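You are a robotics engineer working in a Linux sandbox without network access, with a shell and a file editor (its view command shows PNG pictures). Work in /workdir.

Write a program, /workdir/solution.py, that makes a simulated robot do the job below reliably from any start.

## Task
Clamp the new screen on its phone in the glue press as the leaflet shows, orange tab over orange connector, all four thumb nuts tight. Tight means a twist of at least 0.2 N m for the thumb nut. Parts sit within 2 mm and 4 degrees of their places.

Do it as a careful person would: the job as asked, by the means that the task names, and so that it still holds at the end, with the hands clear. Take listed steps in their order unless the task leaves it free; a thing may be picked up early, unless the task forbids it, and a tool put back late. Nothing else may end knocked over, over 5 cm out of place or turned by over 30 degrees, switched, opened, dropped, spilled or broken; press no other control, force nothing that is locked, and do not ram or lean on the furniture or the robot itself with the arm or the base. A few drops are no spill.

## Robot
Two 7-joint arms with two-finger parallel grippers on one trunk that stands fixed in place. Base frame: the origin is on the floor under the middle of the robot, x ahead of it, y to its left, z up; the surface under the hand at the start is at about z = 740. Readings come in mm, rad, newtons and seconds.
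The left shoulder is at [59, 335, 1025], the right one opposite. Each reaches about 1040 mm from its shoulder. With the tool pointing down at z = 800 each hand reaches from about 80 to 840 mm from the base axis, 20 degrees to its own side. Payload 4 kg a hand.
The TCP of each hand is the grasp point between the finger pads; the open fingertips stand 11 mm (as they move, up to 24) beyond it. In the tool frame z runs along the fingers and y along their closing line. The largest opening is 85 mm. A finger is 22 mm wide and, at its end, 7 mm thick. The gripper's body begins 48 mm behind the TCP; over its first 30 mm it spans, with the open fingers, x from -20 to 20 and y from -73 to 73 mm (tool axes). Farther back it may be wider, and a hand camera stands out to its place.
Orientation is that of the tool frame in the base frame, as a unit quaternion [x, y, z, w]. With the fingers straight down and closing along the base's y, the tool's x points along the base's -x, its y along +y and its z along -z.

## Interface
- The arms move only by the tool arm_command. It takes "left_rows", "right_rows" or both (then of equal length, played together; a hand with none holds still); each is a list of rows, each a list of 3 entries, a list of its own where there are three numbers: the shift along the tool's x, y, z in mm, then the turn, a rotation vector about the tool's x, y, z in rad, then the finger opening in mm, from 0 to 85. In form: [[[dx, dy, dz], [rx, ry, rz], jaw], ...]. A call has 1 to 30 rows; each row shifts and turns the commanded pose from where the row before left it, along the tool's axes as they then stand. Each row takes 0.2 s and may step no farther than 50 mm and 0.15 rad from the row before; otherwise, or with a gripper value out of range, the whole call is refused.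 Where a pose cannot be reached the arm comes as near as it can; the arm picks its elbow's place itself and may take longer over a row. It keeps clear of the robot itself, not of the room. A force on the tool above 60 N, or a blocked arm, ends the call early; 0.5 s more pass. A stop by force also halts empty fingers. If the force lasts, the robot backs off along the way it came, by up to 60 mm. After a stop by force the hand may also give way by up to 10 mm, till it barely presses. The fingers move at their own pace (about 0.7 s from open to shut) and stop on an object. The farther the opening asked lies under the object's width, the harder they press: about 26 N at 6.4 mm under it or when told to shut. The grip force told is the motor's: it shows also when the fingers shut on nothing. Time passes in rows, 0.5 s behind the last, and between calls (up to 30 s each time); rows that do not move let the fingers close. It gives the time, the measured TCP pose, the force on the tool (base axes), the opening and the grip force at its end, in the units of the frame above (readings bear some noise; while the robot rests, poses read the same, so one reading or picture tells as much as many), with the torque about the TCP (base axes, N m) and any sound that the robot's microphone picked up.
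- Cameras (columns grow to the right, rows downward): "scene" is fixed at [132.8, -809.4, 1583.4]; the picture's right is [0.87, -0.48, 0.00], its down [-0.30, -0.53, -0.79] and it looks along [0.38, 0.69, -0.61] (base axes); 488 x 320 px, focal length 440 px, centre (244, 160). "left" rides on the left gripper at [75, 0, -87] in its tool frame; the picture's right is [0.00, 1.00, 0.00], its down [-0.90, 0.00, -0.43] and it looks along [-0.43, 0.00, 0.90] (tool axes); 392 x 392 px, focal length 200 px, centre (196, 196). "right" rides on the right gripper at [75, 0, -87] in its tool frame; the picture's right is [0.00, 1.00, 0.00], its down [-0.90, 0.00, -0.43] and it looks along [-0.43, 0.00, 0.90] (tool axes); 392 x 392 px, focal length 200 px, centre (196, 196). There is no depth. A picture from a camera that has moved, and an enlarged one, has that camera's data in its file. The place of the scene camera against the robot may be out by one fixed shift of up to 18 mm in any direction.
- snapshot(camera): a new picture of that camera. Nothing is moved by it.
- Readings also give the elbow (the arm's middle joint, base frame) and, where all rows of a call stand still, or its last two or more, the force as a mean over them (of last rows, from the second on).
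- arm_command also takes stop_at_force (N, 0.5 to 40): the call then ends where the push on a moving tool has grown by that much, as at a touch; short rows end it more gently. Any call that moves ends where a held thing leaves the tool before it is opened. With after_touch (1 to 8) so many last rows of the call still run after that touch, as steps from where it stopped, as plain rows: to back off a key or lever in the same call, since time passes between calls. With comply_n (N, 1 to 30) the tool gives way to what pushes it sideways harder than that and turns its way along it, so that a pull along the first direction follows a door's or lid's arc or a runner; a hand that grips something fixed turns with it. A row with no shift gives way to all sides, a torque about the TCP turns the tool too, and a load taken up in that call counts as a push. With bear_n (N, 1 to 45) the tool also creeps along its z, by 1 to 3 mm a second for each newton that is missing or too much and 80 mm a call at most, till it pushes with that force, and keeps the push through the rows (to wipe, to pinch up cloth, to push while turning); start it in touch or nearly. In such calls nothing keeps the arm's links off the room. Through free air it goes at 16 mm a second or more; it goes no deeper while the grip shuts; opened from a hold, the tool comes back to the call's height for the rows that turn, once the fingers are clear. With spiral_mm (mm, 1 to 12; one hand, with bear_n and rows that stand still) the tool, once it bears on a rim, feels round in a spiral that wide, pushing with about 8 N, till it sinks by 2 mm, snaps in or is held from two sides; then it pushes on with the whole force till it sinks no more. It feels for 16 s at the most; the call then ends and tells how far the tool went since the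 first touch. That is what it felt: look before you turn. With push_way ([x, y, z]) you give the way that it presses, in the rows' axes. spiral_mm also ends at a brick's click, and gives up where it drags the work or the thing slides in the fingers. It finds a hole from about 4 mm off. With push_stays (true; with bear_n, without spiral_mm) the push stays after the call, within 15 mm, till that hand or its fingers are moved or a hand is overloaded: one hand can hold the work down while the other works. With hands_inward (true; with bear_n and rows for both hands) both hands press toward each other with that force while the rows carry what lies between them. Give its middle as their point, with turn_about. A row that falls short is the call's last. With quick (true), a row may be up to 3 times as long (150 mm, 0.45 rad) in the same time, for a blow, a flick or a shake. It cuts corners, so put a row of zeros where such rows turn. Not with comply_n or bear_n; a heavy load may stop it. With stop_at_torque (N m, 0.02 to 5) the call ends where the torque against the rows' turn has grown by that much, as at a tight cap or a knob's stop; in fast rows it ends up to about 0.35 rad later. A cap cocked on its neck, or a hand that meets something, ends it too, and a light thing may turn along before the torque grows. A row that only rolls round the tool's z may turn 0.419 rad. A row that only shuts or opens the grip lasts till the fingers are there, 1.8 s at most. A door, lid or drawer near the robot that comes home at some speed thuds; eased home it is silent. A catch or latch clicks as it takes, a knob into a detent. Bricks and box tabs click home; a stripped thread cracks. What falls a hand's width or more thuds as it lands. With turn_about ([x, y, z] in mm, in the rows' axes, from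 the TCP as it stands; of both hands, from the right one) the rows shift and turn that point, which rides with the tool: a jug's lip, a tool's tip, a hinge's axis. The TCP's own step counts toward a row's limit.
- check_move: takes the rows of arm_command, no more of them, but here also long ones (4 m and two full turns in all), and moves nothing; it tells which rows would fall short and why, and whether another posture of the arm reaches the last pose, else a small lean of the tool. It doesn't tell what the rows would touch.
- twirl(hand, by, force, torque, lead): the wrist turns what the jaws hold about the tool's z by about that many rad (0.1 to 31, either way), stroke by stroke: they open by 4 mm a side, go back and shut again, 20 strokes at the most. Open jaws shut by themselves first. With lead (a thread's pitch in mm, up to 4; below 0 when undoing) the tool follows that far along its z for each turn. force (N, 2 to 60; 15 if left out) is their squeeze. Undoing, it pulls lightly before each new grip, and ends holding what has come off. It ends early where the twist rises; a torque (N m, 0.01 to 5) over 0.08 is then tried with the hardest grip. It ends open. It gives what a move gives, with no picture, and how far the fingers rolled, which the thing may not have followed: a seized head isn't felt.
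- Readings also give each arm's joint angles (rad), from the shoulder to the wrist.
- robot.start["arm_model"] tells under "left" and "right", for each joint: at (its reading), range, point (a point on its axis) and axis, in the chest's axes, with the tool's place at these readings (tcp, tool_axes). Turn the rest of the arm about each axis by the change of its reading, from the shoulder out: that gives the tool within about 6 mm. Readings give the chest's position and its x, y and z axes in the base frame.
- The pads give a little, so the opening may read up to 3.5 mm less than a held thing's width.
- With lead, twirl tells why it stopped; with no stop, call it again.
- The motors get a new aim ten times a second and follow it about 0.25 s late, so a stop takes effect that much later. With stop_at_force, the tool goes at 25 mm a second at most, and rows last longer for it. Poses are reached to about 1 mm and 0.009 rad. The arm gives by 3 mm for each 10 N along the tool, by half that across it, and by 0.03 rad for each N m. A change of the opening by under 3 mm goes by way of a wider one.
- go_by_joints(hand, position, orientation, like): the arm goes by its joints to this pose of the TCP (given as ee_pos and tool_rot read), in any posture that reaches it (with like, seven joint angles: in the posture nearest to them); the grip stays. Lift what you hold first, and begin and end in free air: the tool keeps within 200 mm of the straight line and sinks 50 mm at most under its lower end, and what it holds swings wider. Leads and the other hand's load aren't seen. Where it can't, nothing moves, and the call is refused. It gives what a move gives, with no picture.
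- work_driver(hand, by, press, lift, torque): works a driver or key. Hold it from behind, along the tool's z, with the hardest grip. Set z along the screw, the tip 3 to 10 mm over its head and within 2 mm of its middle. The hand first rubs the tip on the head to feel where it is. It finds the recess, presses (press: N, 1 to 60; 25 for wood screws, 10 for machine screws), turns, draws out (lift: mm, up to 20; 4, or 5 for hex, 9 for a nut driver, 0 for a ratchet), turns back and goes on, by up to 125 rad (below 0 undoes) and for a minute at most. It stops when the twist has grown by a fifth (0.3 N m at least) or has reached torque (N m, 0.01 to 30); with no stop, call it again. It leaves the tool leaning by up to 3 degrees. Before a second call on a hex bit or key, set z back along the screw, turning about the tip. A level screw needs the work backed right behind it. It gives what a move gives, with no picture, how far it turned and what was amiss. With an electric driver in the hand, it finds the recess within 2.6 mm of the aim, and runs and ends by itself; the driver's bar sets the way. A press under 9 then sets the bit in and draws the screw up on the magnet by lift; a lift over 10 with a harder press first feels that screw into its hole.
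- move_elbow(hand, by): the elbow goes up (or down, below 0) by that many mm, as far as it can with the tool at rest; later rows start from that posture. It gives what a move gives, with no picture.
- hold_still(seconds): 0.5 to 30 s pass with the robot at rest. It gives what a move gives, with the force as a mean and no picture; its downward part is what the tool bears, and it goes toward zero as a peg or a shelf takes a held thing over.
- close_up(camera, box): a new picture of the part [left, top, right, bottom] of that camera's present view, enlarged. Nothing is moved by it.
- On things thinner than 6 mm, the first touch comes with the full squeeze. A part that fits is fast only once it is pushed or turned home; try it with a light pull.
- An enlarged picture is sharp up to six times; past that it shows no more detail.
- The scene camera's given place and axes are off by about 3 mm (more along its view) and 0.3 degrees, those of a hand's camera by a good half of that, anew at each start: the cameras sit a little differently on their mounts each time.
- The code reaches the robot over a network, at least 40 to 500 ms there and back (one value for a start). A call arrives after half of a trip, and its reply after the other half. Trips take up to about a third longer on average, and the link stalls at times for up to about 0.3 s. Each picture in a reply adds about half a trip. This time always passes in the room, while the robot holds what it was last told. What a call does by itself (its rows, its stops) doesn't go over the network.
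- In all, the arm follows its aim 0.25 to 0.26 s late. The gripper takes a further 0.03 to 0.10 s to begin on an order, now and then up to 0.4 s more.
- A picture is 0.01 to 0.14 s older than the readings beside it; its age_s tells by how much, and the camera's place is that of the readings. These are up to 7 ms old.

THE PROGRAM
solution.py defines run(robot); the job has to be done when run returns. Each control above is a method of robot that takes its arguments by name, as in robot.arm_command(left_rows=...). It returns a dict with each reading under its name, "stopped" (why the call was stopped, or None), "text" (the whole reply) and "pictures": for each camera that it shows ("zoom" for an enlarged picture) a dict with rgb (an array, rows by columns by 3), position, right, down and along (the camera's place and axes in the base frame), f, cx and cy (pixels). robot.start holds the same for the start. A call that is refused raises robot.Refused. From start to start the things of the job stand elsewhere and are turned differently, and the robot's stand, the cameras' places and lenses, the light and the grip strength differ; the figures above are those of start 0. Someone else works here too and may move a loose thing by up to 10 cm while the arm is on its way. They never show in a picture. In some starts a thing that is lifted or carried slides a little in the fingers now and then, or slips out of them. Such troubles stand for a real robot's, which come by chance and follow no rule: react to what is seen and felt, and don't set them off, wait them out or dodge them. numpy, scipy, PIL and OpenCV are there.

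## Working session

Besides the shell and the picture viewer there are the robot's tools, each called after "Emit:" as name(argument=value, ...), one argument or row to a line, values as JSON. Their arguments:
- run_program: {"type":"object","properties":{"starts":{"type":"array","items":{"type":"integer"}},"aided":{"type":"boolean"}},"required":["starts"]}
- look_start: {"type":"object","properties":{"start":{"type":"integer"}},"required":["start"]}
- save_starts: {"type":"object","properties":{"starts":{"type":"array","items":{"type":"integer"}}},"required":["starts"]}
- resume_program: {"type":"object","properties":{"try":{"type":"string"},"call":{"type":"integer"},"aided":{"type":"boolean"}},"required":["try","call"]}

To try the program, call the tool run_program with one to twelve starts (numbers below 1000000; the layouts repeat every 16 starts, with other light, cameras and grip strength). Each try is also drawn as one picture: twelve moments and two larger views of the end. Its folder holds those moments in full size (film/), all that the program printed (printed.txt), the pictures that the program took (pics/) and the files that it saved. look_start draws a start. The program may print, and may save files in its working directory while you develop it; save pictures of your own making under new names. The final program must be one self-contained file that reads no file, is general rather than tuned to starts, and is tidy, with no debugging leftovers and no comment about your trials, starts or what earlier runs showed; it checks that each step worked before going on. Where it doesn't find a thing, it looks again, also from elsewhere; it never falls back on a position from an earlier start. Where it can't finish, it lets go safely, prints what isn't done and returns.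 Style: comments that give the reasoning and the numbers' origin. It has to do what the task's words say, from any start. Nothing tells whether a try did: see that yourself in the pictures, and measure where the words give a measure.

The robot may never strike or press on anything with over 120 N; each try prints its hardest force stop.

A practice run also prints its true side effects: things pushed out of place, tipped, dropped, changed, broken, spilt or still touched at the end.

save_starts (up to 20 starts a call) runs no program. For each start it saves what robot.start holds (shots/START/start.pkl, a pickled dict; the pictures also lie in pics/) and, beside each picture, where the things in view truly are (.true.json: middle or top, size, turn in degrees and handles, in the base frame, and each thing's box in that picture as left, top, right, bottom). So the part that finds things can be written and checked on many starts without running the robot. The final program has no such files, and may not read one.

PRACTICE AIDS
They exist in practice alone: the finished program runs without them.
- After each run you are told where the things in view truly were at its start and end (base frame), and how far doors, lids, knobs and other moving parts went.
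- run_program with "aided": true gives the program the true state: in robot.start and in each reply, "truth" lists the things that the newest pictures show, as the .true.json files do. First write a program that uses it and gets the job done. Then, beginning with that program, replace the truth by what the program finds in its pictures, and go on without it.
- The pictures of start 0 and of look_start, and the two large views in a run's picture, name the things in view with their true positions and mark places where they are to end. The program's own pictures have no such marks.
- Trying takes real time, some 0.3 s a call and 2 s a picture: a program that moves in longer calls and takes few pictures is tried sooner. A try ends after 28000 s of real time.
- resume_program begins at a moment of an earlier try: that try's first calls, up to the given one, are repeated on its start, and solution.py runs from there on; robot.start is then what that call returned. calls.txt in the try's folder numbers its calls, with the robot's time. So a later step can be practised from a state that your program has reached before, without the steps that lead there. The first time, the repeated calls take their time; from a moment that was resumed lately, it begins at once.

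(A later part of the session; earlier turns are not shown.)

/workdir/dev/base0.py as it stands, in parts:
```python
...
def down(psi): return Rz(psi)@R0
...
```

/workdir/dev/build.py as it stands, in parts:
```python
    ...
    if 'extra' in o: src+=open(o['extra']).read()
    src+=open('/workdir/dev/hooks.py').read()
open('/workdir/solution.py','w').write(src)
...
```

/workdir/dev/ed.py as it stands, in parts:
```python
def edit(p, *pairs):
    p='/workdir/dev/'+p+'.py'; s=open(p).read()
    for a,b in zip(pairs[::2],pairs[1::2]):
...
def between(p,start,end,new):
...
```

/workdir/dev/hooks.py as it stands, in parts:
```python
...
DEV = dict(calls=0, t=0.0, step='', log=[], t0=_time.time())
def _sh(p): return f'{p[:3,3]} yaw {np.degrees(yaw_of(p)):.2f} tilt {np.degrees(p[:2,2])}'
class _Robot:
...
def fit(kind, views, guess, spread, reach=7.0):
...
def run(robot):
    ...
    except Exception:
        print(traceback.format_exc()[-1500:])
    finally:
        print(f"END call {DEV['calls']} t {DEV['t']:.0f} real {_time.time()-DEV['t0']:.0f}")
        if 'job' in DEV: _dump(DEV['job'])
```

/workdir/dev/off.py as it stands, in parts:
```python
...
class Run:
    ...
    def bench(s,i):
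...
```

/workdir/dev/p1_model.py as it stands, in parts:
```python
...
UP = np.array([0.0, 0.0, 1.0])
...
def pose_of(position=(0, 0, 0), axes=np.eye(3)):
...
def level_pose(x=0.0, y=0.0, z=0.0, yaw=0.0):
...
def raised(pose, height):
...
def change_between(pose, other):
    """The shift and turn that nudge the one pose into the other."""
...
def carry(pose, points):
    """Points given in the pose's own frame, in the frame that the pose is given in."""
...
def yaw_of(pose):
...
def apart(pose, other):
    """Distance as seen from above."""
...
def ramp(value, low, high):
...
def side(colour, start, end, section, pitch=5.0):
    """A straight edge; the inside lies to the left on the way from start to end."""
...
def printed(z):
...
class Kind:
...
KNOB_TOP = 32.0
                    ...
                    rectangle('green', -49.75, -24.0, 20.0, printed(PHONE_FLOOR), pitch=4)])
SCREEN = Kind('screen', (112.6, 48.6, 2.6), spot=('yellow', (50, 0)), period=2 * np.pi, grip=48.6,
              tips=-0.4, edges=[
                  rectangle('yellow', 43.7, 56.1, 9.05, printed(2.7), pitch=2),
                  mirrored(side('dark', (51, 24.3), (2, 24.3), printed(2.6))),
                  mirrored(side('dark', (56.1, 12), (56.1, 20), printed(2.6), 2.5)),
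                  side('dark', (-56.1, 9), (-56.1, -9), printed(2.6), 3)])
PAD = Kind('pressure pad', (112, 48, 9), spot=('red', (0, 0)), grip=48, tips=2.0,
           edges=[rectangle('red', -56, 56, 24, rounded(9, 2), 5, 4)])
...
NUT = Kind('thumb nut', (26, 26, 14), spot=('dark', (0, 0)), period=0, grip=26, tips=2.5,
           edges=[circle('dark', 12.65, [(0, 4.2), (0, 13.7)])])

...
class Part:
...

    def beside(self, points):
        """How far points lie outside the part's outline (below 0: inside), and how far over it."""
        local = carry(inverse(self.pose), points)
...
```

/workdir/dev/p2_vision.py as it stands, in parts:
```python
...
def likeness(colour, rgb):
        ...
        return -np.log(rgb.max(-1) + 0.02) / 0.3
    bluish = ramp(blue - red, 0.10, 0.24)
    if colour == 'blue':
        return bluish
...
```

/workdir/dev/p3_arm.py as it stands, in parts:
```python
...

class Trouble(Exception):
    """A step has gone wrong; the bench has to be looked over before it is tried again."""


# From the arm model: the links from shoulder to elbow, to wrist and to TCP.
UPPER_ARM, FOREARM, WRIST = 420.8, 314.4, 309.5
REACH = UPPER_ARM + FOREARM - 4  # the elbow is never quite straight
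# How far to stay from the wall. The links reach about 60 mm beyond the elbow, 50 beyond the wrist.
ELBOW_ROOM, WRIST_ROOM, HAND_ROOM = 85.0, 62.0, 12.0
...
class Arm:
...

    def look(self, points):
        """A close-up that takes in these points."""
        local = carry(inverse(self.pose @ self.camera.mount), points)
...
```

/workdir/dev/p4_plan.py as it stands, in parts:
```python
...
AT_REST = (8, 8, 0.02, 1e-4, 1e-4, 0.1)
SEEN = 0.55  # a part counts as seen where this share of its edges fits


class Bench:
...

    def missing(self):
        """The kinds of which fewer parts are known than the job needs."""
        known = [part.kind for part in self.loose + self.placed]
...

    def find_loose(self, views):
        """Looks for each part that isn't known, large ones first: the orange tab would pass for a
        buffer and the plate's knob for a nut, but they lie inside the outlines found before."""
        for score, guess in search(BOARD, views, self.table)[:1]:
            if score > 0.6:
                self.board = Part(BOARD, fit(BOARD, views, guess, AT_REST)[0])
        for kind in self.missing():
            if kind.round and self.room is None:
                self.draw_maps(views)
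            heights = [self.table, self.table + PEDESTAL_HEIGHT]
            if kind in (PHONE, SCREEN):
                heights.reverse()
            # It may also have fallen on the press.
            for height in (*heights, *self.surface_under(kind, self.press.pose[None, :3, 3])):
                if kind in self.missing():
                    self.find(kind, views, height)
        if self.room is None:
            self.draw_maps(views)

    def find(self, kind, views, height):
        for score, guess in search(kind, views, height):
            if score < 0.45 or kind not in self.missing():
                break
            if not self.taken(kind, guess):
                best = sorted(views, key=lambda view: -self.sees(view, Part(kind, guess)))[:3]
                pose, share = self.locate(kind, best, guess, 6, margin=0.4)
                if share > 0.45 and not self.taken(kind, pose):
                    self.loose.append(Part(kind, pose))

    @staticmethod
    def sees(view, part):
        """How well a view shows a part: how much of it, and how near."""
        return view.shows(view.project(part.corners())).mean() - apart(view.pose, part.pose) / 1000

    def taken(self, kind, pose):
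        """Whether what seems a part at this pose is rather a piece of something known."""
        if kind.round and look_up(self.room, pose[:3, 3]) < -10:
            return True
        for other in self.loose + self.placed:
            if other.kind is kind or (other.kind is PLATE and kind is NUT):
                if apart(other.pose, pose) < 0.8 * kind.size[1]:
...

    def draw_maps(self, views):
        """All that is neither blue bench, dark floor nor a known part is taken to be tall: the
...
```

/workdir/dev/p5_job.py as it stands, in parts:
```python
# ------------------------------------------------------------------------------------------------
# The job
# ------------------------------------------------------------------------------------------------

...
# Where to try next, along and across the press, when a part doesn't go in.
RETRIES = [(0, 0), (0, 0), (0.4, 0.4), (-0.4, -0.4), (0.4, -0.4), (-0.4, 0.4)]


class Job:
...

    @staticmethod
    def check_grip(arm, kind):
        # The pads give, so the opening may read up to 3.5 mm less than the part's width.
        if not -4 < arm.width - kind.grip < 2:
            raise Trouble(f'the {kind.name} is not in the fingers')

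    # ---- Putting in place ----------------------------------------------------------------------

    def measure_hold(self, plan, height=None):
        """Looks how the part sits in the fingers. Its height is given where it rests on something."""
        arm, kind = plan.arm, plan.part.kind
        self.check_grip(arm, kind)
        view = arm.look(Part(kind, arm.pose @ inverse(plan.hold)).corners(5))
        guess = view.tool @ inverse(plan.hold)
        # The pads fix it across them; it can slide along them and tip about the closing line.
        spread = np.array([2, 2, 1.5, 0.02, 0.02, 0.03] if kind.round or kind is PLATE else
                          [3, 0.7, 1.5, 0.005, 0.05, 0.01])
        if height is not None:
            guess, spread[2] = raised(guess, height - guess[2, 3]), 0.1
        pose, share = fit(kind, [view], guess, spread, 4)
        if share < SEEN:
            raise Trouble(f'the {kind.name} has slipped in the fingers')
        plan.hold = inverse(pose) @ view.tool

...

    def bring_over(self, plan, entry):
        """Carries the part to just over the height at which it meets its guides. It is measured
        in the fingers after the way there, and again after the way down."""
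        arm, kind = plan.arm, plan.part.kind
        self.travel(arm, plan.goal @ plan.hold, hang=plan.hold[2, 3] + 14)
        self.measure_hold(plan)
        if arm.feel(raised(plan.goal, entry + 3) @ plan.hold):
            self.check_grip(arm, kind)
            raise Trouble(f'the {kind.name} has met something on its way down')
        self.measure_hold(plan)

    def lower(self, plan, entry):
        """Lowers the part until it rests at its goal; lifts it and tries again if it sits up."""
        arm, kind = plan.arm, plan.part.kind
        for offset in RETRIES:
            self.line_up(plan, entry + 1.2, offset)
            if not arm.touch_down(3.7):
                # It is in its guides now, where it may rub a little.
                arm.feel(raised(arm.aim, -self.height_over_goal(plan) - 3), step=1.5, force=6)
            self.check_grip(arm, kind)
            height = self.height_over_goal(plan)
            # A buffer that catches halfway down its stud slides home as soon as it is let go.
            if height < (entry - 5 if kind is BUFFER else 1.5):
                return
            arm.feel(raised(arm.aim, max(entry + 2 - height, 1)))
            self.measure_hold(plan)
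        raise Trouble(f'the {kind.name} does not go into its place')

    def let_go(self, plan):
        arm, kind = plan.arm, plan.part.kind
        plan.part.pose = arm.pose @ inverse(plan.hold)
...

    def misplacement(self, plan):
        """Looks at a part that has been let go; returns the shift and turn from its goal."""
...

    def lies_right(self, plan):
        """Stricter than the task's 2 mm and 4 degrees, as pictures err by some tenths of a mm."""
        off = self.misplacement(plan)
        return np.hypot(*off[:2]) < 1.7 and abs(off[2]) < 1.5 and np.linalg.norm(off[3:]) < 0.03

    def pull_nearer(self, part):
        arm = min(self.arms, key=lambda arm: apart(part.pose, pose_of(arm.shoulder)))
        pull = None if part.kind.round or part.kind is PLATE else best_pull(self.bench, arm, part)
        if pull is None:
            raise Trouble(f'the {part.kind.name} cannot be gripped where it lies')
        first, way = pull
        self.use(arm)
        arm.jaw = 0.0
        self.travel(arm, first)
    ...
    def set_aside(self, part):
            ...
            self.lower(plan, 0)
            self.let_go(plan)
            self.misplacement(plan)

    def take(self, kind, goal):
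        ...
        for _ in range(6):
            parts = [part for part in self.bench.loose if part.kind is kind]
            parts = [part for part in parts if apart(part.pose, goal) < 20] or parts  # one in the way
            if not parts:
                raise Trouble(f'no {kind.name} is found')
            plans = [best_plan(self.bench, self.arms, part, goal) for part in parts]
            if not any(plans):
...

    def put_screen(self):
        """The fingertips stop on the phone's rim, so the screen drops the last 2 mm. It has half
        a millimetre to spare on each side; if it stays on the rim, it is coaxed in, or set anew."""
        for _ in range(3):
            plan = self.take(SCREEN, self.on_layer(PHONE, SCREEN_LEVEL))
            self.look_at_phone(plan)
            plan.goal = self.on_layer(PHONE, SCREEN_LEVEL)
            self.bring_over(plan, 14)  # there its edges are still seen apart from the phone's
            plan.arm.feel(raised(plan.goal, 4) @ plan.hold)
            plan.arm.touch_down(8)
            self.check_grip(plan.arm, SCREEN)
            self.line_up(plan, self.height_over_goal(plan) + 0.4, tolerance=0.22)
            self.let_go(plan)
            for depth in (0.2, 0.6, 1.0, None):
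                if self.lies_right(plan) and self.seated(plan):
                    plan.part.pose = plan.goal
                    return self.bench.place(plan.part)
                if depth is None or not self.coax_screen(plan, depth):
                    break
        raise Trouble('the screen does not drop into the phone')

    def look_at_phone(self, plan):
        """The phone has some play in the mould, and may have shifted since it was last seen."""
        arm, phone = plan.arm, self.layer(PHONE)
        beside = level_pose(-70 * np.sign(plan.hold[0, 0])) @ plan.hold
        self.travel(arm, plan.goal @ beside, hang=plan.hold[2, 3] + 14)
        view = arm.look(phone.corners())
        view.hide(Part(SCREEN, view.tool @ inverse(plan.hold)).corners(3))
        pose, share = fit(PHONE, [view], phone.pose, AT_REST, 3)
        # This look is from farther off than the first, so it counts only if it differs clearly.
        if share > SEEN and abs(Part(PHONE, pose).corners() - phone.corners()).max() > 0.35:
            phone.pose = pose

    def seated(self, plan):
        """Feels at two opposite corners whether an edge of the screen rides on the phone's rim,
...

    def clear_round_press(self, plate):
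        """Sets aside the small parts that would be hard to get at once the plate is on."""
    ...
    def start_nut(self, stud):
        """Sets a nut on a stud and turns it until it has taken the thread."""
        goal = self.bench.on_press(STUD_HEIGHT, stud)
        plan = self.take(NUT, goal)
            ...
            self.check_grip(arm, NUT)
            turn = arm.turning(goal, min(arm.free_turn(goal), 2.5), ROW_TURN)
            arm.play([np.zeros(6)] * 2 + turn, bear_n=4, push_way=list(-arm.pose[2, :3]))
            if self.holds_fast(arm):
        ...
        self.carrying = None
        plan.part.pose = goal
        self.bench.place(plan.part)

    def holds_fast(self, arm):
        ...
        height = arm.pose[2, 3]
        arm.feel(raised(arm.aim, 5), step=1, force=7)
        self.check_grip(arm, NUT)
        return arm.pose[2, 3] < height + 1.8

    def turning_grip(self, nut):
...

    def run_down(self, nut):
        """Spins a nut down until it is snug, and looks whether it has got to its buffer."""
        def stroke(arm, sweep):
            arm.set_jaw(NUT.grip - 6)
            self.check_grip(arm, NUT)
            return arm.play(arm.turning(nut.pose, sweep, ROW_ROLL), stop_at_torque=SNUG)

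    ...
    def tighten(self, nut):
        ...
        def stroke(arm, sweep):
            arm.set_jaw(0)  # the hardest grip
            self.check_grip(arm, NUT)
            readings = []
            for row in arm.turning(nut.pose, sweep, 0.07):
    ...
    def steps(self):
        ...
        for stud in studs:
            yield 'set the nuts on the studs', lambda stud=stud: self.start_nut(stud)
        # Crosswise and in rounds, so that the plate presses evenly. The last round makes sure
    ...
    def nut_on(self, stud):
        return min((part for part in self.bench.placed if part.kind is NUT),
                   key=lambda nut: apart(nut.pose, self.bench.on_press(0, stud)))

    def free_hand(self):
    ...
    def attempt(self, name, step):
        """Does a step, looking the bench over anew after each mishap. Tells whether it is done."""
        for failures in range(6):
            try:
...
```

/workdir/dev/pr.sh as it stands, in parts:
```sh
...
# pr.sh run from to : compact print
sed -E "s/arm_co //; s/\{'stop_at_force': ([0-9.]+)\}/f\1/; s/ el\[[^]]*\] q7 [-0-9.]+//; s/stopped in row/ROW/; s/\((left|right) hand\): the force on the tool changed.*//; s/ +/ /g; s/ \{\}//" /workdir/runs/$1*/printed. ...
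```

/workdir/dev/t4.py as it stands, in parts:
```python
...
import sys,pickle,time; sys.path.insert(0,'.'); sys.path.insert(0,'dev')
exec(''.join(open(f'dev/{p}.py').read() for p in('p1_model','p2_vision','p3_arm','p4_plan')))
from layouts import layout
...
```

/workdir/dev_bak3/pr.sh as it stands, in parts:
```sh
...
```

```bash
cd /workdir; rm -rf dev_bak4; cp -r dev dev_bak4; cat > /tmp/e.py <<'E'
import sys; sys.path.insert(0,'/workdir/dev')
from ed import *
edit('p2_vision', """    bluish = ramp(blue - red, 0.10, 0.24)
""", """    # A glossy black wall mirrors the bench, to about 0.25; shadows on the bench have over 0.4.
    bluish = ramp(blue - red, *((0.20, 0.38) if colour == 'glossy' else (0.10, 0.24)))
""")
edit('p1_model', "edges=[circle('dark', 12.65,", "edges=[circle('glossy', 12.65,",
"""SCREEN = Kind('screen', (112.6, 48.6, 2.6), spot=('yellow', (50, 0)), period=2 * np.pi, grip=48.6,
              tips=-0.4, edges=[
                  rectangle('yellow', 43.7, 56.1, 9.05, printed(2.7), pitch=2),
""", """TAB_EDGES = rectangle('yellow', 43.7, 56.1, 9.05, printed(2.7), pitch=2)
SCREEN = Kind('screen', (112.6, 48.6, 2.6), spot=('yellow', (50, 0)), period=2 * np.pi, grip=48.6,
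              tips=-0.4, edges=[
                  TAB_EDGES,
""",
"""PAD = Kind('pressure pad',""", """# In the phone, the gap round the screen is as dark as its glass; only the tab shows its place.
TAB = Kind('tab', SCREEN.size, [TAB_EDGES], SCREEN.spot, SCREEN.period)
PAD = Kind('pressure pad',""")

between('p4_plan', "    def find_loose(self, views):", "    @staticmethod\n    def sees(", '''    def find_loose(self, views):
        """Looks for each part that isn't known, large ones first: the orange tab would pass for a
        buffer and the plate's knob for a nut, but they lie inside the outlines found before."""
        for score, guess in search(BOARD, views, self.table)[:1]:
            if score > 0.6:
                self.board = Part(BOARD, fit(BOARD, views, guess, AT_REST)[0])
        # Seen aslant, what stands high on the press would pass for a part that lies behind it.
        knobs = [Part(NUT, raised(part.pose, KNOB_TOP - NUT.size[2]))
                 for part in self.placed if part.kind is PLATE]
        for part, view in product(knobs + [part for part in self.placed if part.kind.round], views):
            view.hide(part.corners())
        for kind in dict.fromkeys(self.missing()):
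            if kind.round and self.room is None:
                self.draw_maps(views)
            if kind.round and knobs:
                self.find_on_studs(kind, views)
            self.find(kind, views)
        if self.room is None:
            self.draw_maps(views)

    def find_on_studs(self, kind, views):
        """Looks for buffers or nuts that have been left somewhere along a stud."""
        level = BUFFER_LEVEL if kind is BUFFER else NUT_LEVEL
        for stud in STUDS:
            seat = Part(kind, self.on_press(level, stud))
            if kind in self.missing() and not self.taken(kind, seat.pose):
                fits = [fit(kind, self.best_views(views, seat), self.on_press(height, stud),
                            (0.5, 0.5, 3, 0.01, 0.01, 0), 3)
                        for height in np.arange(level, STUD_HEIGHT + 3, 3)]
                pose, share = max(fits, key=lambda result: result[1])
                if share > SEEN:
                    self.loose.append(Part(kind, pose))
                    for view in views:
                        view.hide(self.loose[-1].corners())

    def find(self, kind, views):
        """Searches the bench, the rests on the parts board and the top of the press, where a part
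        may have fallen. What fits in all views counts first; the height of the rest is in doubt."""
        heights = [self.table, self.table + PEDESTAL_HEIGHT][::-1 if kind in (PHONE, SCREEN) else 1]
        doubtful = []
        for height in (*heights, *self.surface_under(kind, self.press.pose[None, :3, 3])):
            for score, guess in search(kind, views, height) if kind in self.missing() else []:
                if score > 0.45 and kind in self.missing() and not self.taken(kind, guess):
                    best = self.best_views(views, Part(kind, guess))
                    pose, share = self.locate(kind, best, guess, 6, margin=0.4)
                    if share > 0.8:
                        self.add(kind, pose)
                    elif share > 0.45:
                        doubtful.append((share, pose))
        for _, pose in sorted(doubtful, key=lambda candidate: -candidate[0]):
            self.add(kind, pose)

    def add(self, kind, pose):
        if kind in self.missing() and not self.taken(kind, pose):
            self.loose.append(Part(kind, pose))

''')
between('p4_plan', "    @staticmethod\n    def sees(", "    def draw_maps(", '''    @staticmethod
    def best_views(views, part):
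        """The three views that show most of a part, from nearest."""
        def merit(view):
            shown = view.shows(view.project(part.corners())).mean()
            return shown - apart(view.pose, part.pose) / 1000

        return sorted(views, key=merit)[-3:]

    def taken(self, kind, pose):
        """Whether what seems a part at this pose is rather a piece of something known."""
        if kind.round and look_up(self.room, pose[:3, 3]) < -10:
            return True
        for other in self.loose + self.placed:
            if other.kind is kind or (other.kind is PLATE and kind is NUT):
                if apart(other.pose, pose) < 0.7 * kind.size[1]:
                    return True
            elif other.kind in (PHONE, SCREEN) and other.beside(pose[:3, 3])[0] < 3:
                if other in self.loose or (kind.round and other is self.placed[-1]):
                    return True
        return False

''')

edit('p5_job', """RETRIES = [(0, 0), (0, 0), (0.4, 0.4), (-0.4, -0.4), (0.4, -0.4), (-0.4, 0.4)]
""", """RETRIES = [(0, 0), (0, 0), *np.multiply(QUADRANTS, 0.35), (0.7, 0), (-0.7, 0), (0, 0.7), (0, -0.7)]
COAXING_REACH = 14.0  # a screen that lies no farther than this from its place is pushed there
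""")
between('p5_job', "    def bring_over(self, plan, entry):", "    def let_go(", '''    def bring_over(self, plan, entry):
        """Carries the part to just over the height at which it meets its guides. It is measured
        in the fingers after the way there, and again after the way down."""
        arm, kind = plan.arm, plan.part.kind
        on_studs = kind in (PLATE, BUFFER, NUT) and apart(plan.part.pose, plan.goal) < 2
        if not on_studs:
            self.travel(arm, plan.goal @ plan.hold, hang=plan.hold[2, 3] + 14)
            self.measure_hold(plan)
            if arm.feel(raised(plan.goal, entry + 3) @ plan.hold):
                self.check_grip(arm, kind)
                raise Trouble(f'the {kind.name} has met something on its way down')
        self.measure_hold(plan)

    def lower(self, plan, entry):
        """Lowers the part until it rests at its goal. Where it catches, as on a guide or on the
        step where a stud's thread begins, it is lifted just clear and lined up anew."""
        arm, kind = plan.arm, plan.part.kind
        for offset in RETRIES:
            self.line_up(plan, min(entry + 1.2, self.height_over_goal(plan)), offset)
            if not arm.touch_down(3.7):
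                # It is in its guides now, where it may rub a little.
                arm.feel(raised(arm.aim, -self.height_over_goal(plan) - 3), step=1.5, force=6)
            self.check_grip(arm, kind)
            if self.height_over_goal(plan) < 1.5:
                return
            arm.feel(raised(arm.aim, 2))
            self.measure_hold(plan)
        raise Trouble(f'the {kind.name} does not go into its place')

''')
between('p5_job', "    def misplacement(self, plan):", "    def pull_nearer(", '''    def lies_right(self, plan):
        """Looks at a part that has been let go. The limits are stricter than the task's 2 mm and
        4 degrees, as pictures err by some tenths of a millimetre."""
        part, kind = plan.part, plan.part.kind
        view = plan.arm.look(Part(kind, plan.goal).corners(6))
        pose, share = fit(kind, [view], plan.goal, (2, 2, 0.7, 0.01, 0.01, 0.03), 3)
        if share < WELL_SEEN:
            raise Trouble(f'the {kind.name} is not seen in its place')
        part.pose = pose
        off = change_between(plan.goal, pose)
        return np.hypot(*off[:2]) < 1.7 and abs(off[2]) < 1.5 and np.linalg.norm(off[3:]) < 0.03

''')
edit('p5_job', """            self.let_go(plan)
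            self.misplacement(plan)
""", """            self.let_go(plan)
            self.lies_right(plan)  # here the look only serves to know its new place
""", """    def measure_hold(self, plan, height=None):
        \"\"\"Looks how the part sits in the fingers. Its height is given where it rests on something.\"\"\"
""", """    def measure_hold(self, plan):
        \"\"\"Looks how the part sits in the fingers.\"\"\"
""", """        spread = np.array([2, 2, 1.5, 0.02, 0.02, 0.03] if kind.round or kind is PLATE else
                          [3, 0.7, 1.5, 0.005, 0.05, 0.01])
        if height is not None:
            guess, spread[2] = raised(guess, height - guess[2, 3]), 0.1
""", """        spread = ((2, 2, 1.5, 0.02, 0.02, 0.03) if kind.round or kind is PLATE else
                  (3, 0.7, 1.5, 0.005, 0.05, 0.01))
""")
edit('p4_plan', """SEEN = 0.55  # a part counts as seen where this share of its edges fits
""", """SEEN, WELL_SEEN = 0.55, 0.7  # a part counts as seen where this share of its edges fits
""")
between('p5_job', "    def put_screen(self):", "    def look_at_phone(", '''    def put_screen(self):
        """The screen has half a millimetre to spare on each side. If it stays on the phone's rim,
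        too little of its edge stands out to grip it again, so it is coaxed in."""
        goal = self.on_layer(PHONE, SCREEN_LEVEL)
        screen = self.bench.loose_parts(SCREEN)[0]
        if screen.astray(goal) > COAXING_REACH:
            goal = self.lay_screen(goal)
        arm = self.nearest_arm(goal)
        self.use(arm)
        for depth in (0.2, 0.5, 0.8, 1.1, 1.1):
            astray = self.look_at_screen(arm, screen, goal)
            if astray < 2.5 and self.seated(arm, goal):
                screen.pose = goal
                return self.bench.place(screen)
            self.coax_screen(arm, goal, astray, depth)
        raise Trouble('the screen does not drop into the phone')

    def lay_screen(self, goal):
        """Lets the screen go over the phone: the fingertips stop on the rim, so it drops the last
        2 mm. Returns the goal, as set right by a new look at the phone."""
        plan = self.take(SCREEN, goal)
        self.look_at_phone(plan)
        plan.goal = self.on_layer(PHONE, SCREEN_LEVEL)
        self.bring_over(plan, 14)  # there its edges are still seen apart from the phone's
        plan.arm.feel(raised(plan.goal, 4) @ plan.hold)
        plan.arm.touch_down(8)
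        self.check_grip(plan.arm, SCREEN)
        self.line_up(plan, self.height_over_goal(plan) + 0.4, tolerance=0.22)
        self.let_go(plan)
        return plan.goal

''')
between('p5_job', "    def seated(self, plan):", "    def clear_round_press(", '''    def look_at_screen(self, arm, screen, goal):
        """How far the screen on the phone lies from its place."""
        arm.jaw = SCREEN.grip + FINGER_ROOM - 2
        above = arm.within_reach(tool_pose(goal[:3, 3] + 36 * UP, yaw_of(goal) + np.pi))
        if apart(arm.pose, above) > 30:
            self.travel(arm, above)
        arm.move(above)
        view = arm.look(Part(SCREEN, goal).corners(screen.astray(goal) + 6))
        level = level_pose(*screen.pose[:2, 3], goal[2, 3] + 0.5, yaw_of(screen.pose))
        screen.pose, _ = fit(SCREEN, [view], level, (5, 5, 0.1, 1e-3, 1e-3, 0.06), 8)
        if fit(TAB, [view], screen.pose, (1, 1, 0.1, 1e-3, 1e-3, 0.01), 3)[1] < SEEN:
            raise Trouble('the screen is not seen on the phone')
        return screen.astray(goal)

    def seated(self, arm, goal):
        """Feels at two opposite corners whether an edge of the screen rides on the phone's rim,
        which is 1.3 mm high."""
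        top = raised(goal, SCREEN.size[2])
        arm.set_jaw(0)
        for corner in ((36, 12, 0), (-36, -12, 0)):
            height = self.touch(arm, carry(top, corner), yaw_of(goal) + np.pi)
            arm.rise(5)
            if height > top[2, 3] + 0.7:
                return False
        return True

    def coax_screen(self, arm, goal, astray, depth):
        """Pushes the screen's sides in turn to so far inside their places. The shut fingertips
        are held just higher than a seated screen, so they meet only an edge on the rim."""
        arm.set_jaw(0)
        touching = np.add(np.divide(SCREEN.size[:2], 2), (FINGER_HALF_WIDTH, FINGER_THICKNESS))
        # The long sides are pushed near their middles, as the studs stand beside their ends.
        pushes = [((x, 0), (0, y)) for y in (1, -1) for x in (20, -20)]
        for start, outward in pushes + [((0, 0), (x, 0)) for x in (1, -1)]:
            spots = [(*(start + outward * (touching + gap)), SCREEN.size[2] + 0.1)
                     for gap in (astray + 2.5, -depth)]
            outside, inside = [fingertip_at(arm, spot, yaw_of(goal) + np.pi)
                               for spot in carry(goal, spots)]
            if not arm.feel(raised(outside, 7)) and not arm.feel(outside, step=2, force=3):
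                arm.settle(outside, [(0, 0, 0)], 0.3)
                arm.feel(inside, step=1.5, force=3)
            arm.rise(7)

''')
edit('p5_job', """    def pull_nearer(self, part):
        arm = min(self.arms, key=lambda arm: apart(part.pose, pose_of(arm.shoulder)))
""", """    def nearest_arm(self, pose):
        return min(self.arms, key=lambda arm: apart(pose, pose_of(arm.shoulder)))

    def pull_nearer(self, part):
        arm = self.nearest_arm(part.pose)
""", """            parts = [part for part in self.bench.loose if part.kind is kind]
            parts = [part for part in parts if apart(part.pose, goal) < 20] or parts  # one in the way
            if not parts:
                raise Trouble(f'no {kind.name} is found')
""", """            parts = self.bench.loose_parts(kind)
            in_the_way = [part for part in parts if apart(part.pose, goal) < 20]
            parts = in_the_way or parts
""", """        arm.feel(raised(arm.aim, 5), step=1, force=7)
        self.check_grip(arm, NUT)
        return arm.pose[2, 3] < height + 1.8
""", """        held = arm.feel(raised(arm.aim, 12), step=1, force=7 + max(arm.force[2], 0))
        self.check_grip(arm, NUT)
        return held and arm.pose[2, 3] < height + 2.5
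""", """            turn = arm.turning(goal, min(arm.free_turn(goal), 2.5), ROW_TURN)
""", """            turn = arm.turning(goal, min(arm.free_turn(goal), 2.5), 0.1)
""", """        \"\"\"Sets a nut on a stud and turns it until it has taken the thread.\"\"\"
""", """        \"\"\"Sets a nut on a stud and turns it until it has taken the thread. Returns the nut.\"\"\"
""", """        plan.part.pose = goal
        self.bench.place(plan.part)
""", """        plan.part.pose = raised(goal, min(self.height_over_goal(plan), 0))
        self.bench.place(plan.part)
        return plan.part
""", """            arm.set_jaw(NUT.grip - 6)
            self.check_grip(arm, NUT)
""", """            self.grip_nut(arm, nut, NUT.grip - 6)
""", """            arm.set_jaw(0)  # the hardest grip
            self.check_grip(arm, NUT)
""", """            self.grip_nut(arm, nut, 0)  # the hardest grip
""", """    def run_down(self, nut):
""", """    def grip_nut(self, arm, nut, opening):
        arm.set_jaw(opening)
        if not arm.grips(NUT):
            self.bench.placed.remove(nut)
            raise Trouble('a thumb nut is no longer on its stud')

    def run_down(self, nut):
""", """        # The pads give, so the opening may read up to 3.5 mm less than the part's width.
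        if not -4 < arm.width - kind.grip < 2:
""", """        if not arm.grips(kind):
""", """lambda stud=stud: self.start_nut(stud)""", """lambda stud=stud: self.nut_on(stud)""",
"""        return min((part for part in self.bench.placed if part.kind is NUT),
                   key=lambda nut: apart(nut.pose, self.bench.on_press(0, stud)))
""", """        \"\"\"The nut on a stud; if there is none, one is set on first.\"\"\"
        for part in self.bench.placed:
            if part.kind is NUT and apart(part.pose, self.bench.on_press(0, stud)) < 5:
                return part
        return self.start_nut(stud)
""", "for failures in range(6):", "for failures in range(10):")
edit('p3_arm', """    def look(self, points):
""", """    def grips(self, kind):
        \"\"\"The pads give, so the opening may read up to 3.5 mm less than the part's width.\"\"\"
        return -4 < self.width - kind.grip < 2

    def look(self, points):
""", "class Trouble(Exception):\n    \"\"\"A step has gone wrong; the bench has to be looked over before it is tried again.\"\"\"\n\n\n", "")
edit('p1_model', """# ------------------------------------------------------------------------------------------------
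# Poses
""", """
class Trouble(Exception):
    \"\"\"A step has gone wrong; the bench has to be looked over before it is tried again.\"\"\"


# ------------------------------------------------------------------------------------------------
# Poses
""", """    def beside(self, points):
""", """    def astray(self, pose):
        \"\"\"How far, at most, a corner lies from where this pose has it, as seen from above.\"\"\"
        offsets = self.corners() - Part(self.kind, pose).corners()
        return np.hypot(offsets[:, 0], offsets[:, 1]).max()

    def beside(self, points):
""")
edit('p4_plan', """    def missing(self):
""", """    def loose_parts(self, kind):
        parts = [part for part in self.loose if part.kind is kind]
        if not parts:
            raise Trouble(f'no {kind.name} is found')
        return parts

    def missing(self):
""")
edit('p5_job', "abs(Part(PHONE, pose).corners() - phone.corners()).max() > 0.35", "phone.astray(pose) > 0.4")
E
python3 /tmp/e.py; cat dev/ed.py; grep -n "bench.loose\b" dev/p5_job.py
```

```text
def edit(p, *pairs):
    p='/workdir/dev/'+p+'.py'; s=open(p).read()
    for a,b in zip(pairs[::2],pairs[1::2]):
        assert s.count(a)==1,(p,s.count(a),a[:80])
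        s=s.replace(a,b)
    open(p,'w').write(s)
def between(p,start,end,new):
    p='/workdir/dev/'+p+'.py'; s=open(p).read()
    assert s.count(start)==1,(p,s.count(start),start)
    i=s.index(start); j=s.index(end,i+1) if end else len(s)
    open(p,'w').write(s[:i]+new+s[j:])
130:        self.bench.loose = []
400:        for part in [part for part in self.bench.loose if part.kind.round]:
590:                    if self.bench.room is not None and (self.bench.loose or self.bench.missing()):
```

```bash
cd /workdir; python3 - <<'E'
s=open('dev/hooks.py').read()
s=s.replace("print(","lg(")
s=s.replace("def _sh(p)","""import builtins
_LOG = open('log.txt', 'w')
def lg(*a): builtins.print(*a, file=_LOG, flush=True)
def print(*a):
    lg(*a); builtins.print(f"[{DEV['calls']}]", str(a[0])[:95] if len(a) == 1 and not str(a[0]).startswith('Trace') else ' '.join(map(str, a)))
def _sh(p)""",1)
s=s.replace("lg(traceback.format_exc()[-1500:])","print(traceback.format_exc()[-1500:])").replace('lg(f"END call','print(f"END call')
open('dev/hooks.py','w').write(s)
E
sed -i 's#/printed.txt#/log.txt#' dev/pr.sh
cat > /tmp/a.py <<'E'
exec(open('/workdir/dev/off.py').read().split("if __name__")[0])
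import glob
names=sys.argv[1:]
for n in names:
    r=Run('016_start'+n); b0=r.bench(1)
    ns=[l['views'] for l in r.log if l['kind']=='parts board'][0]
    b=r.bench(1); b.loose=[]; b.board=None; b.room=None
    t=time.time(); b.find_loose([r.view(k) for k in ns])
    d=[min(apart(p.pose,q.pose) for q in b0.loose if q.kind is p.kind) for p in b.loose]
    print(n,len(b.loose),len(b0.loose),'max diff %.1f'%max(d),'%.0fs'%(time.time()-t))
E
(python3 /tmp/a.py 16 18 20 21 22 23 > /tmp/o1 2>&1 &  python3 /tmp/a.py 24 25 26 29 30 31 > /tmp/o2 2>&1; wait); cat /tmp/o1 /tmp/o2
```

```text
16 13 13 max diff 3.2 17s
18 13 13 max diff 0.2 20s
20 13 13 max diff 0.3 25s
21 13 13 max diff 0.4 17s
22 13 13 max diff 0.5 16s
23 13 13 max diff 2.1 19s
24 13 13 max diff 2.6 23s
25 13 13 max diff 2.1 23s
26 13 13 max diff 0.2 19s
29 13 13 max diff 2.5 19s
30 13 13 max diff 0.3 18s
31 13 13 max diff 0.3 17s
```

```bash
cd /workdir; cat > dev/x4.py <<'E'

# experiment: lay the screen off its place, to exercise the coaxing
_line_up = Job.line_up
def _off_line_up(self, plan, height, offset=(0, 0), tolerance=0.5):
    if plan.part.kind is SCREEN and not hasattr(self, 'was_off'):
        self.was_off = True
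        rng = np.random.default_rng(int(abs(self.bench.press.pose[0, 3]) * 1000))
        k = rng.choice([1, 1, 3])
        off = level_pose(rng.uniform(-2, 2) * k, rng.uniform(-1.5, 1.5) * k, 0, rng.uniform(-0.025, 0.025) * k)
        print('screen off', off[:2, 3], np.degrees(yaw_of(off)).round(1))
        goal = plan.goal; plan.goal = goal @ off
        _line_up(self, plan, height, offset, 0.5); plan.goal = goal
    else:
        _line_up(self, plan, height, offset, tolerance)
Job.line_up = _off_line_up
_las = Job.look_at_screen
def _look(self, arm, screen, goal):
    a = _las(self, arm, screen, goal); print('astray', round(a, 1), change_between(goal, screen.pose)[[0, 1, 5]] * [1, 1, 57]); return a
Job.look_at_screen = _look
E
python3 dev/build.py dev v=1 extra=dev/x4.py
```

```text
1969 lines
```

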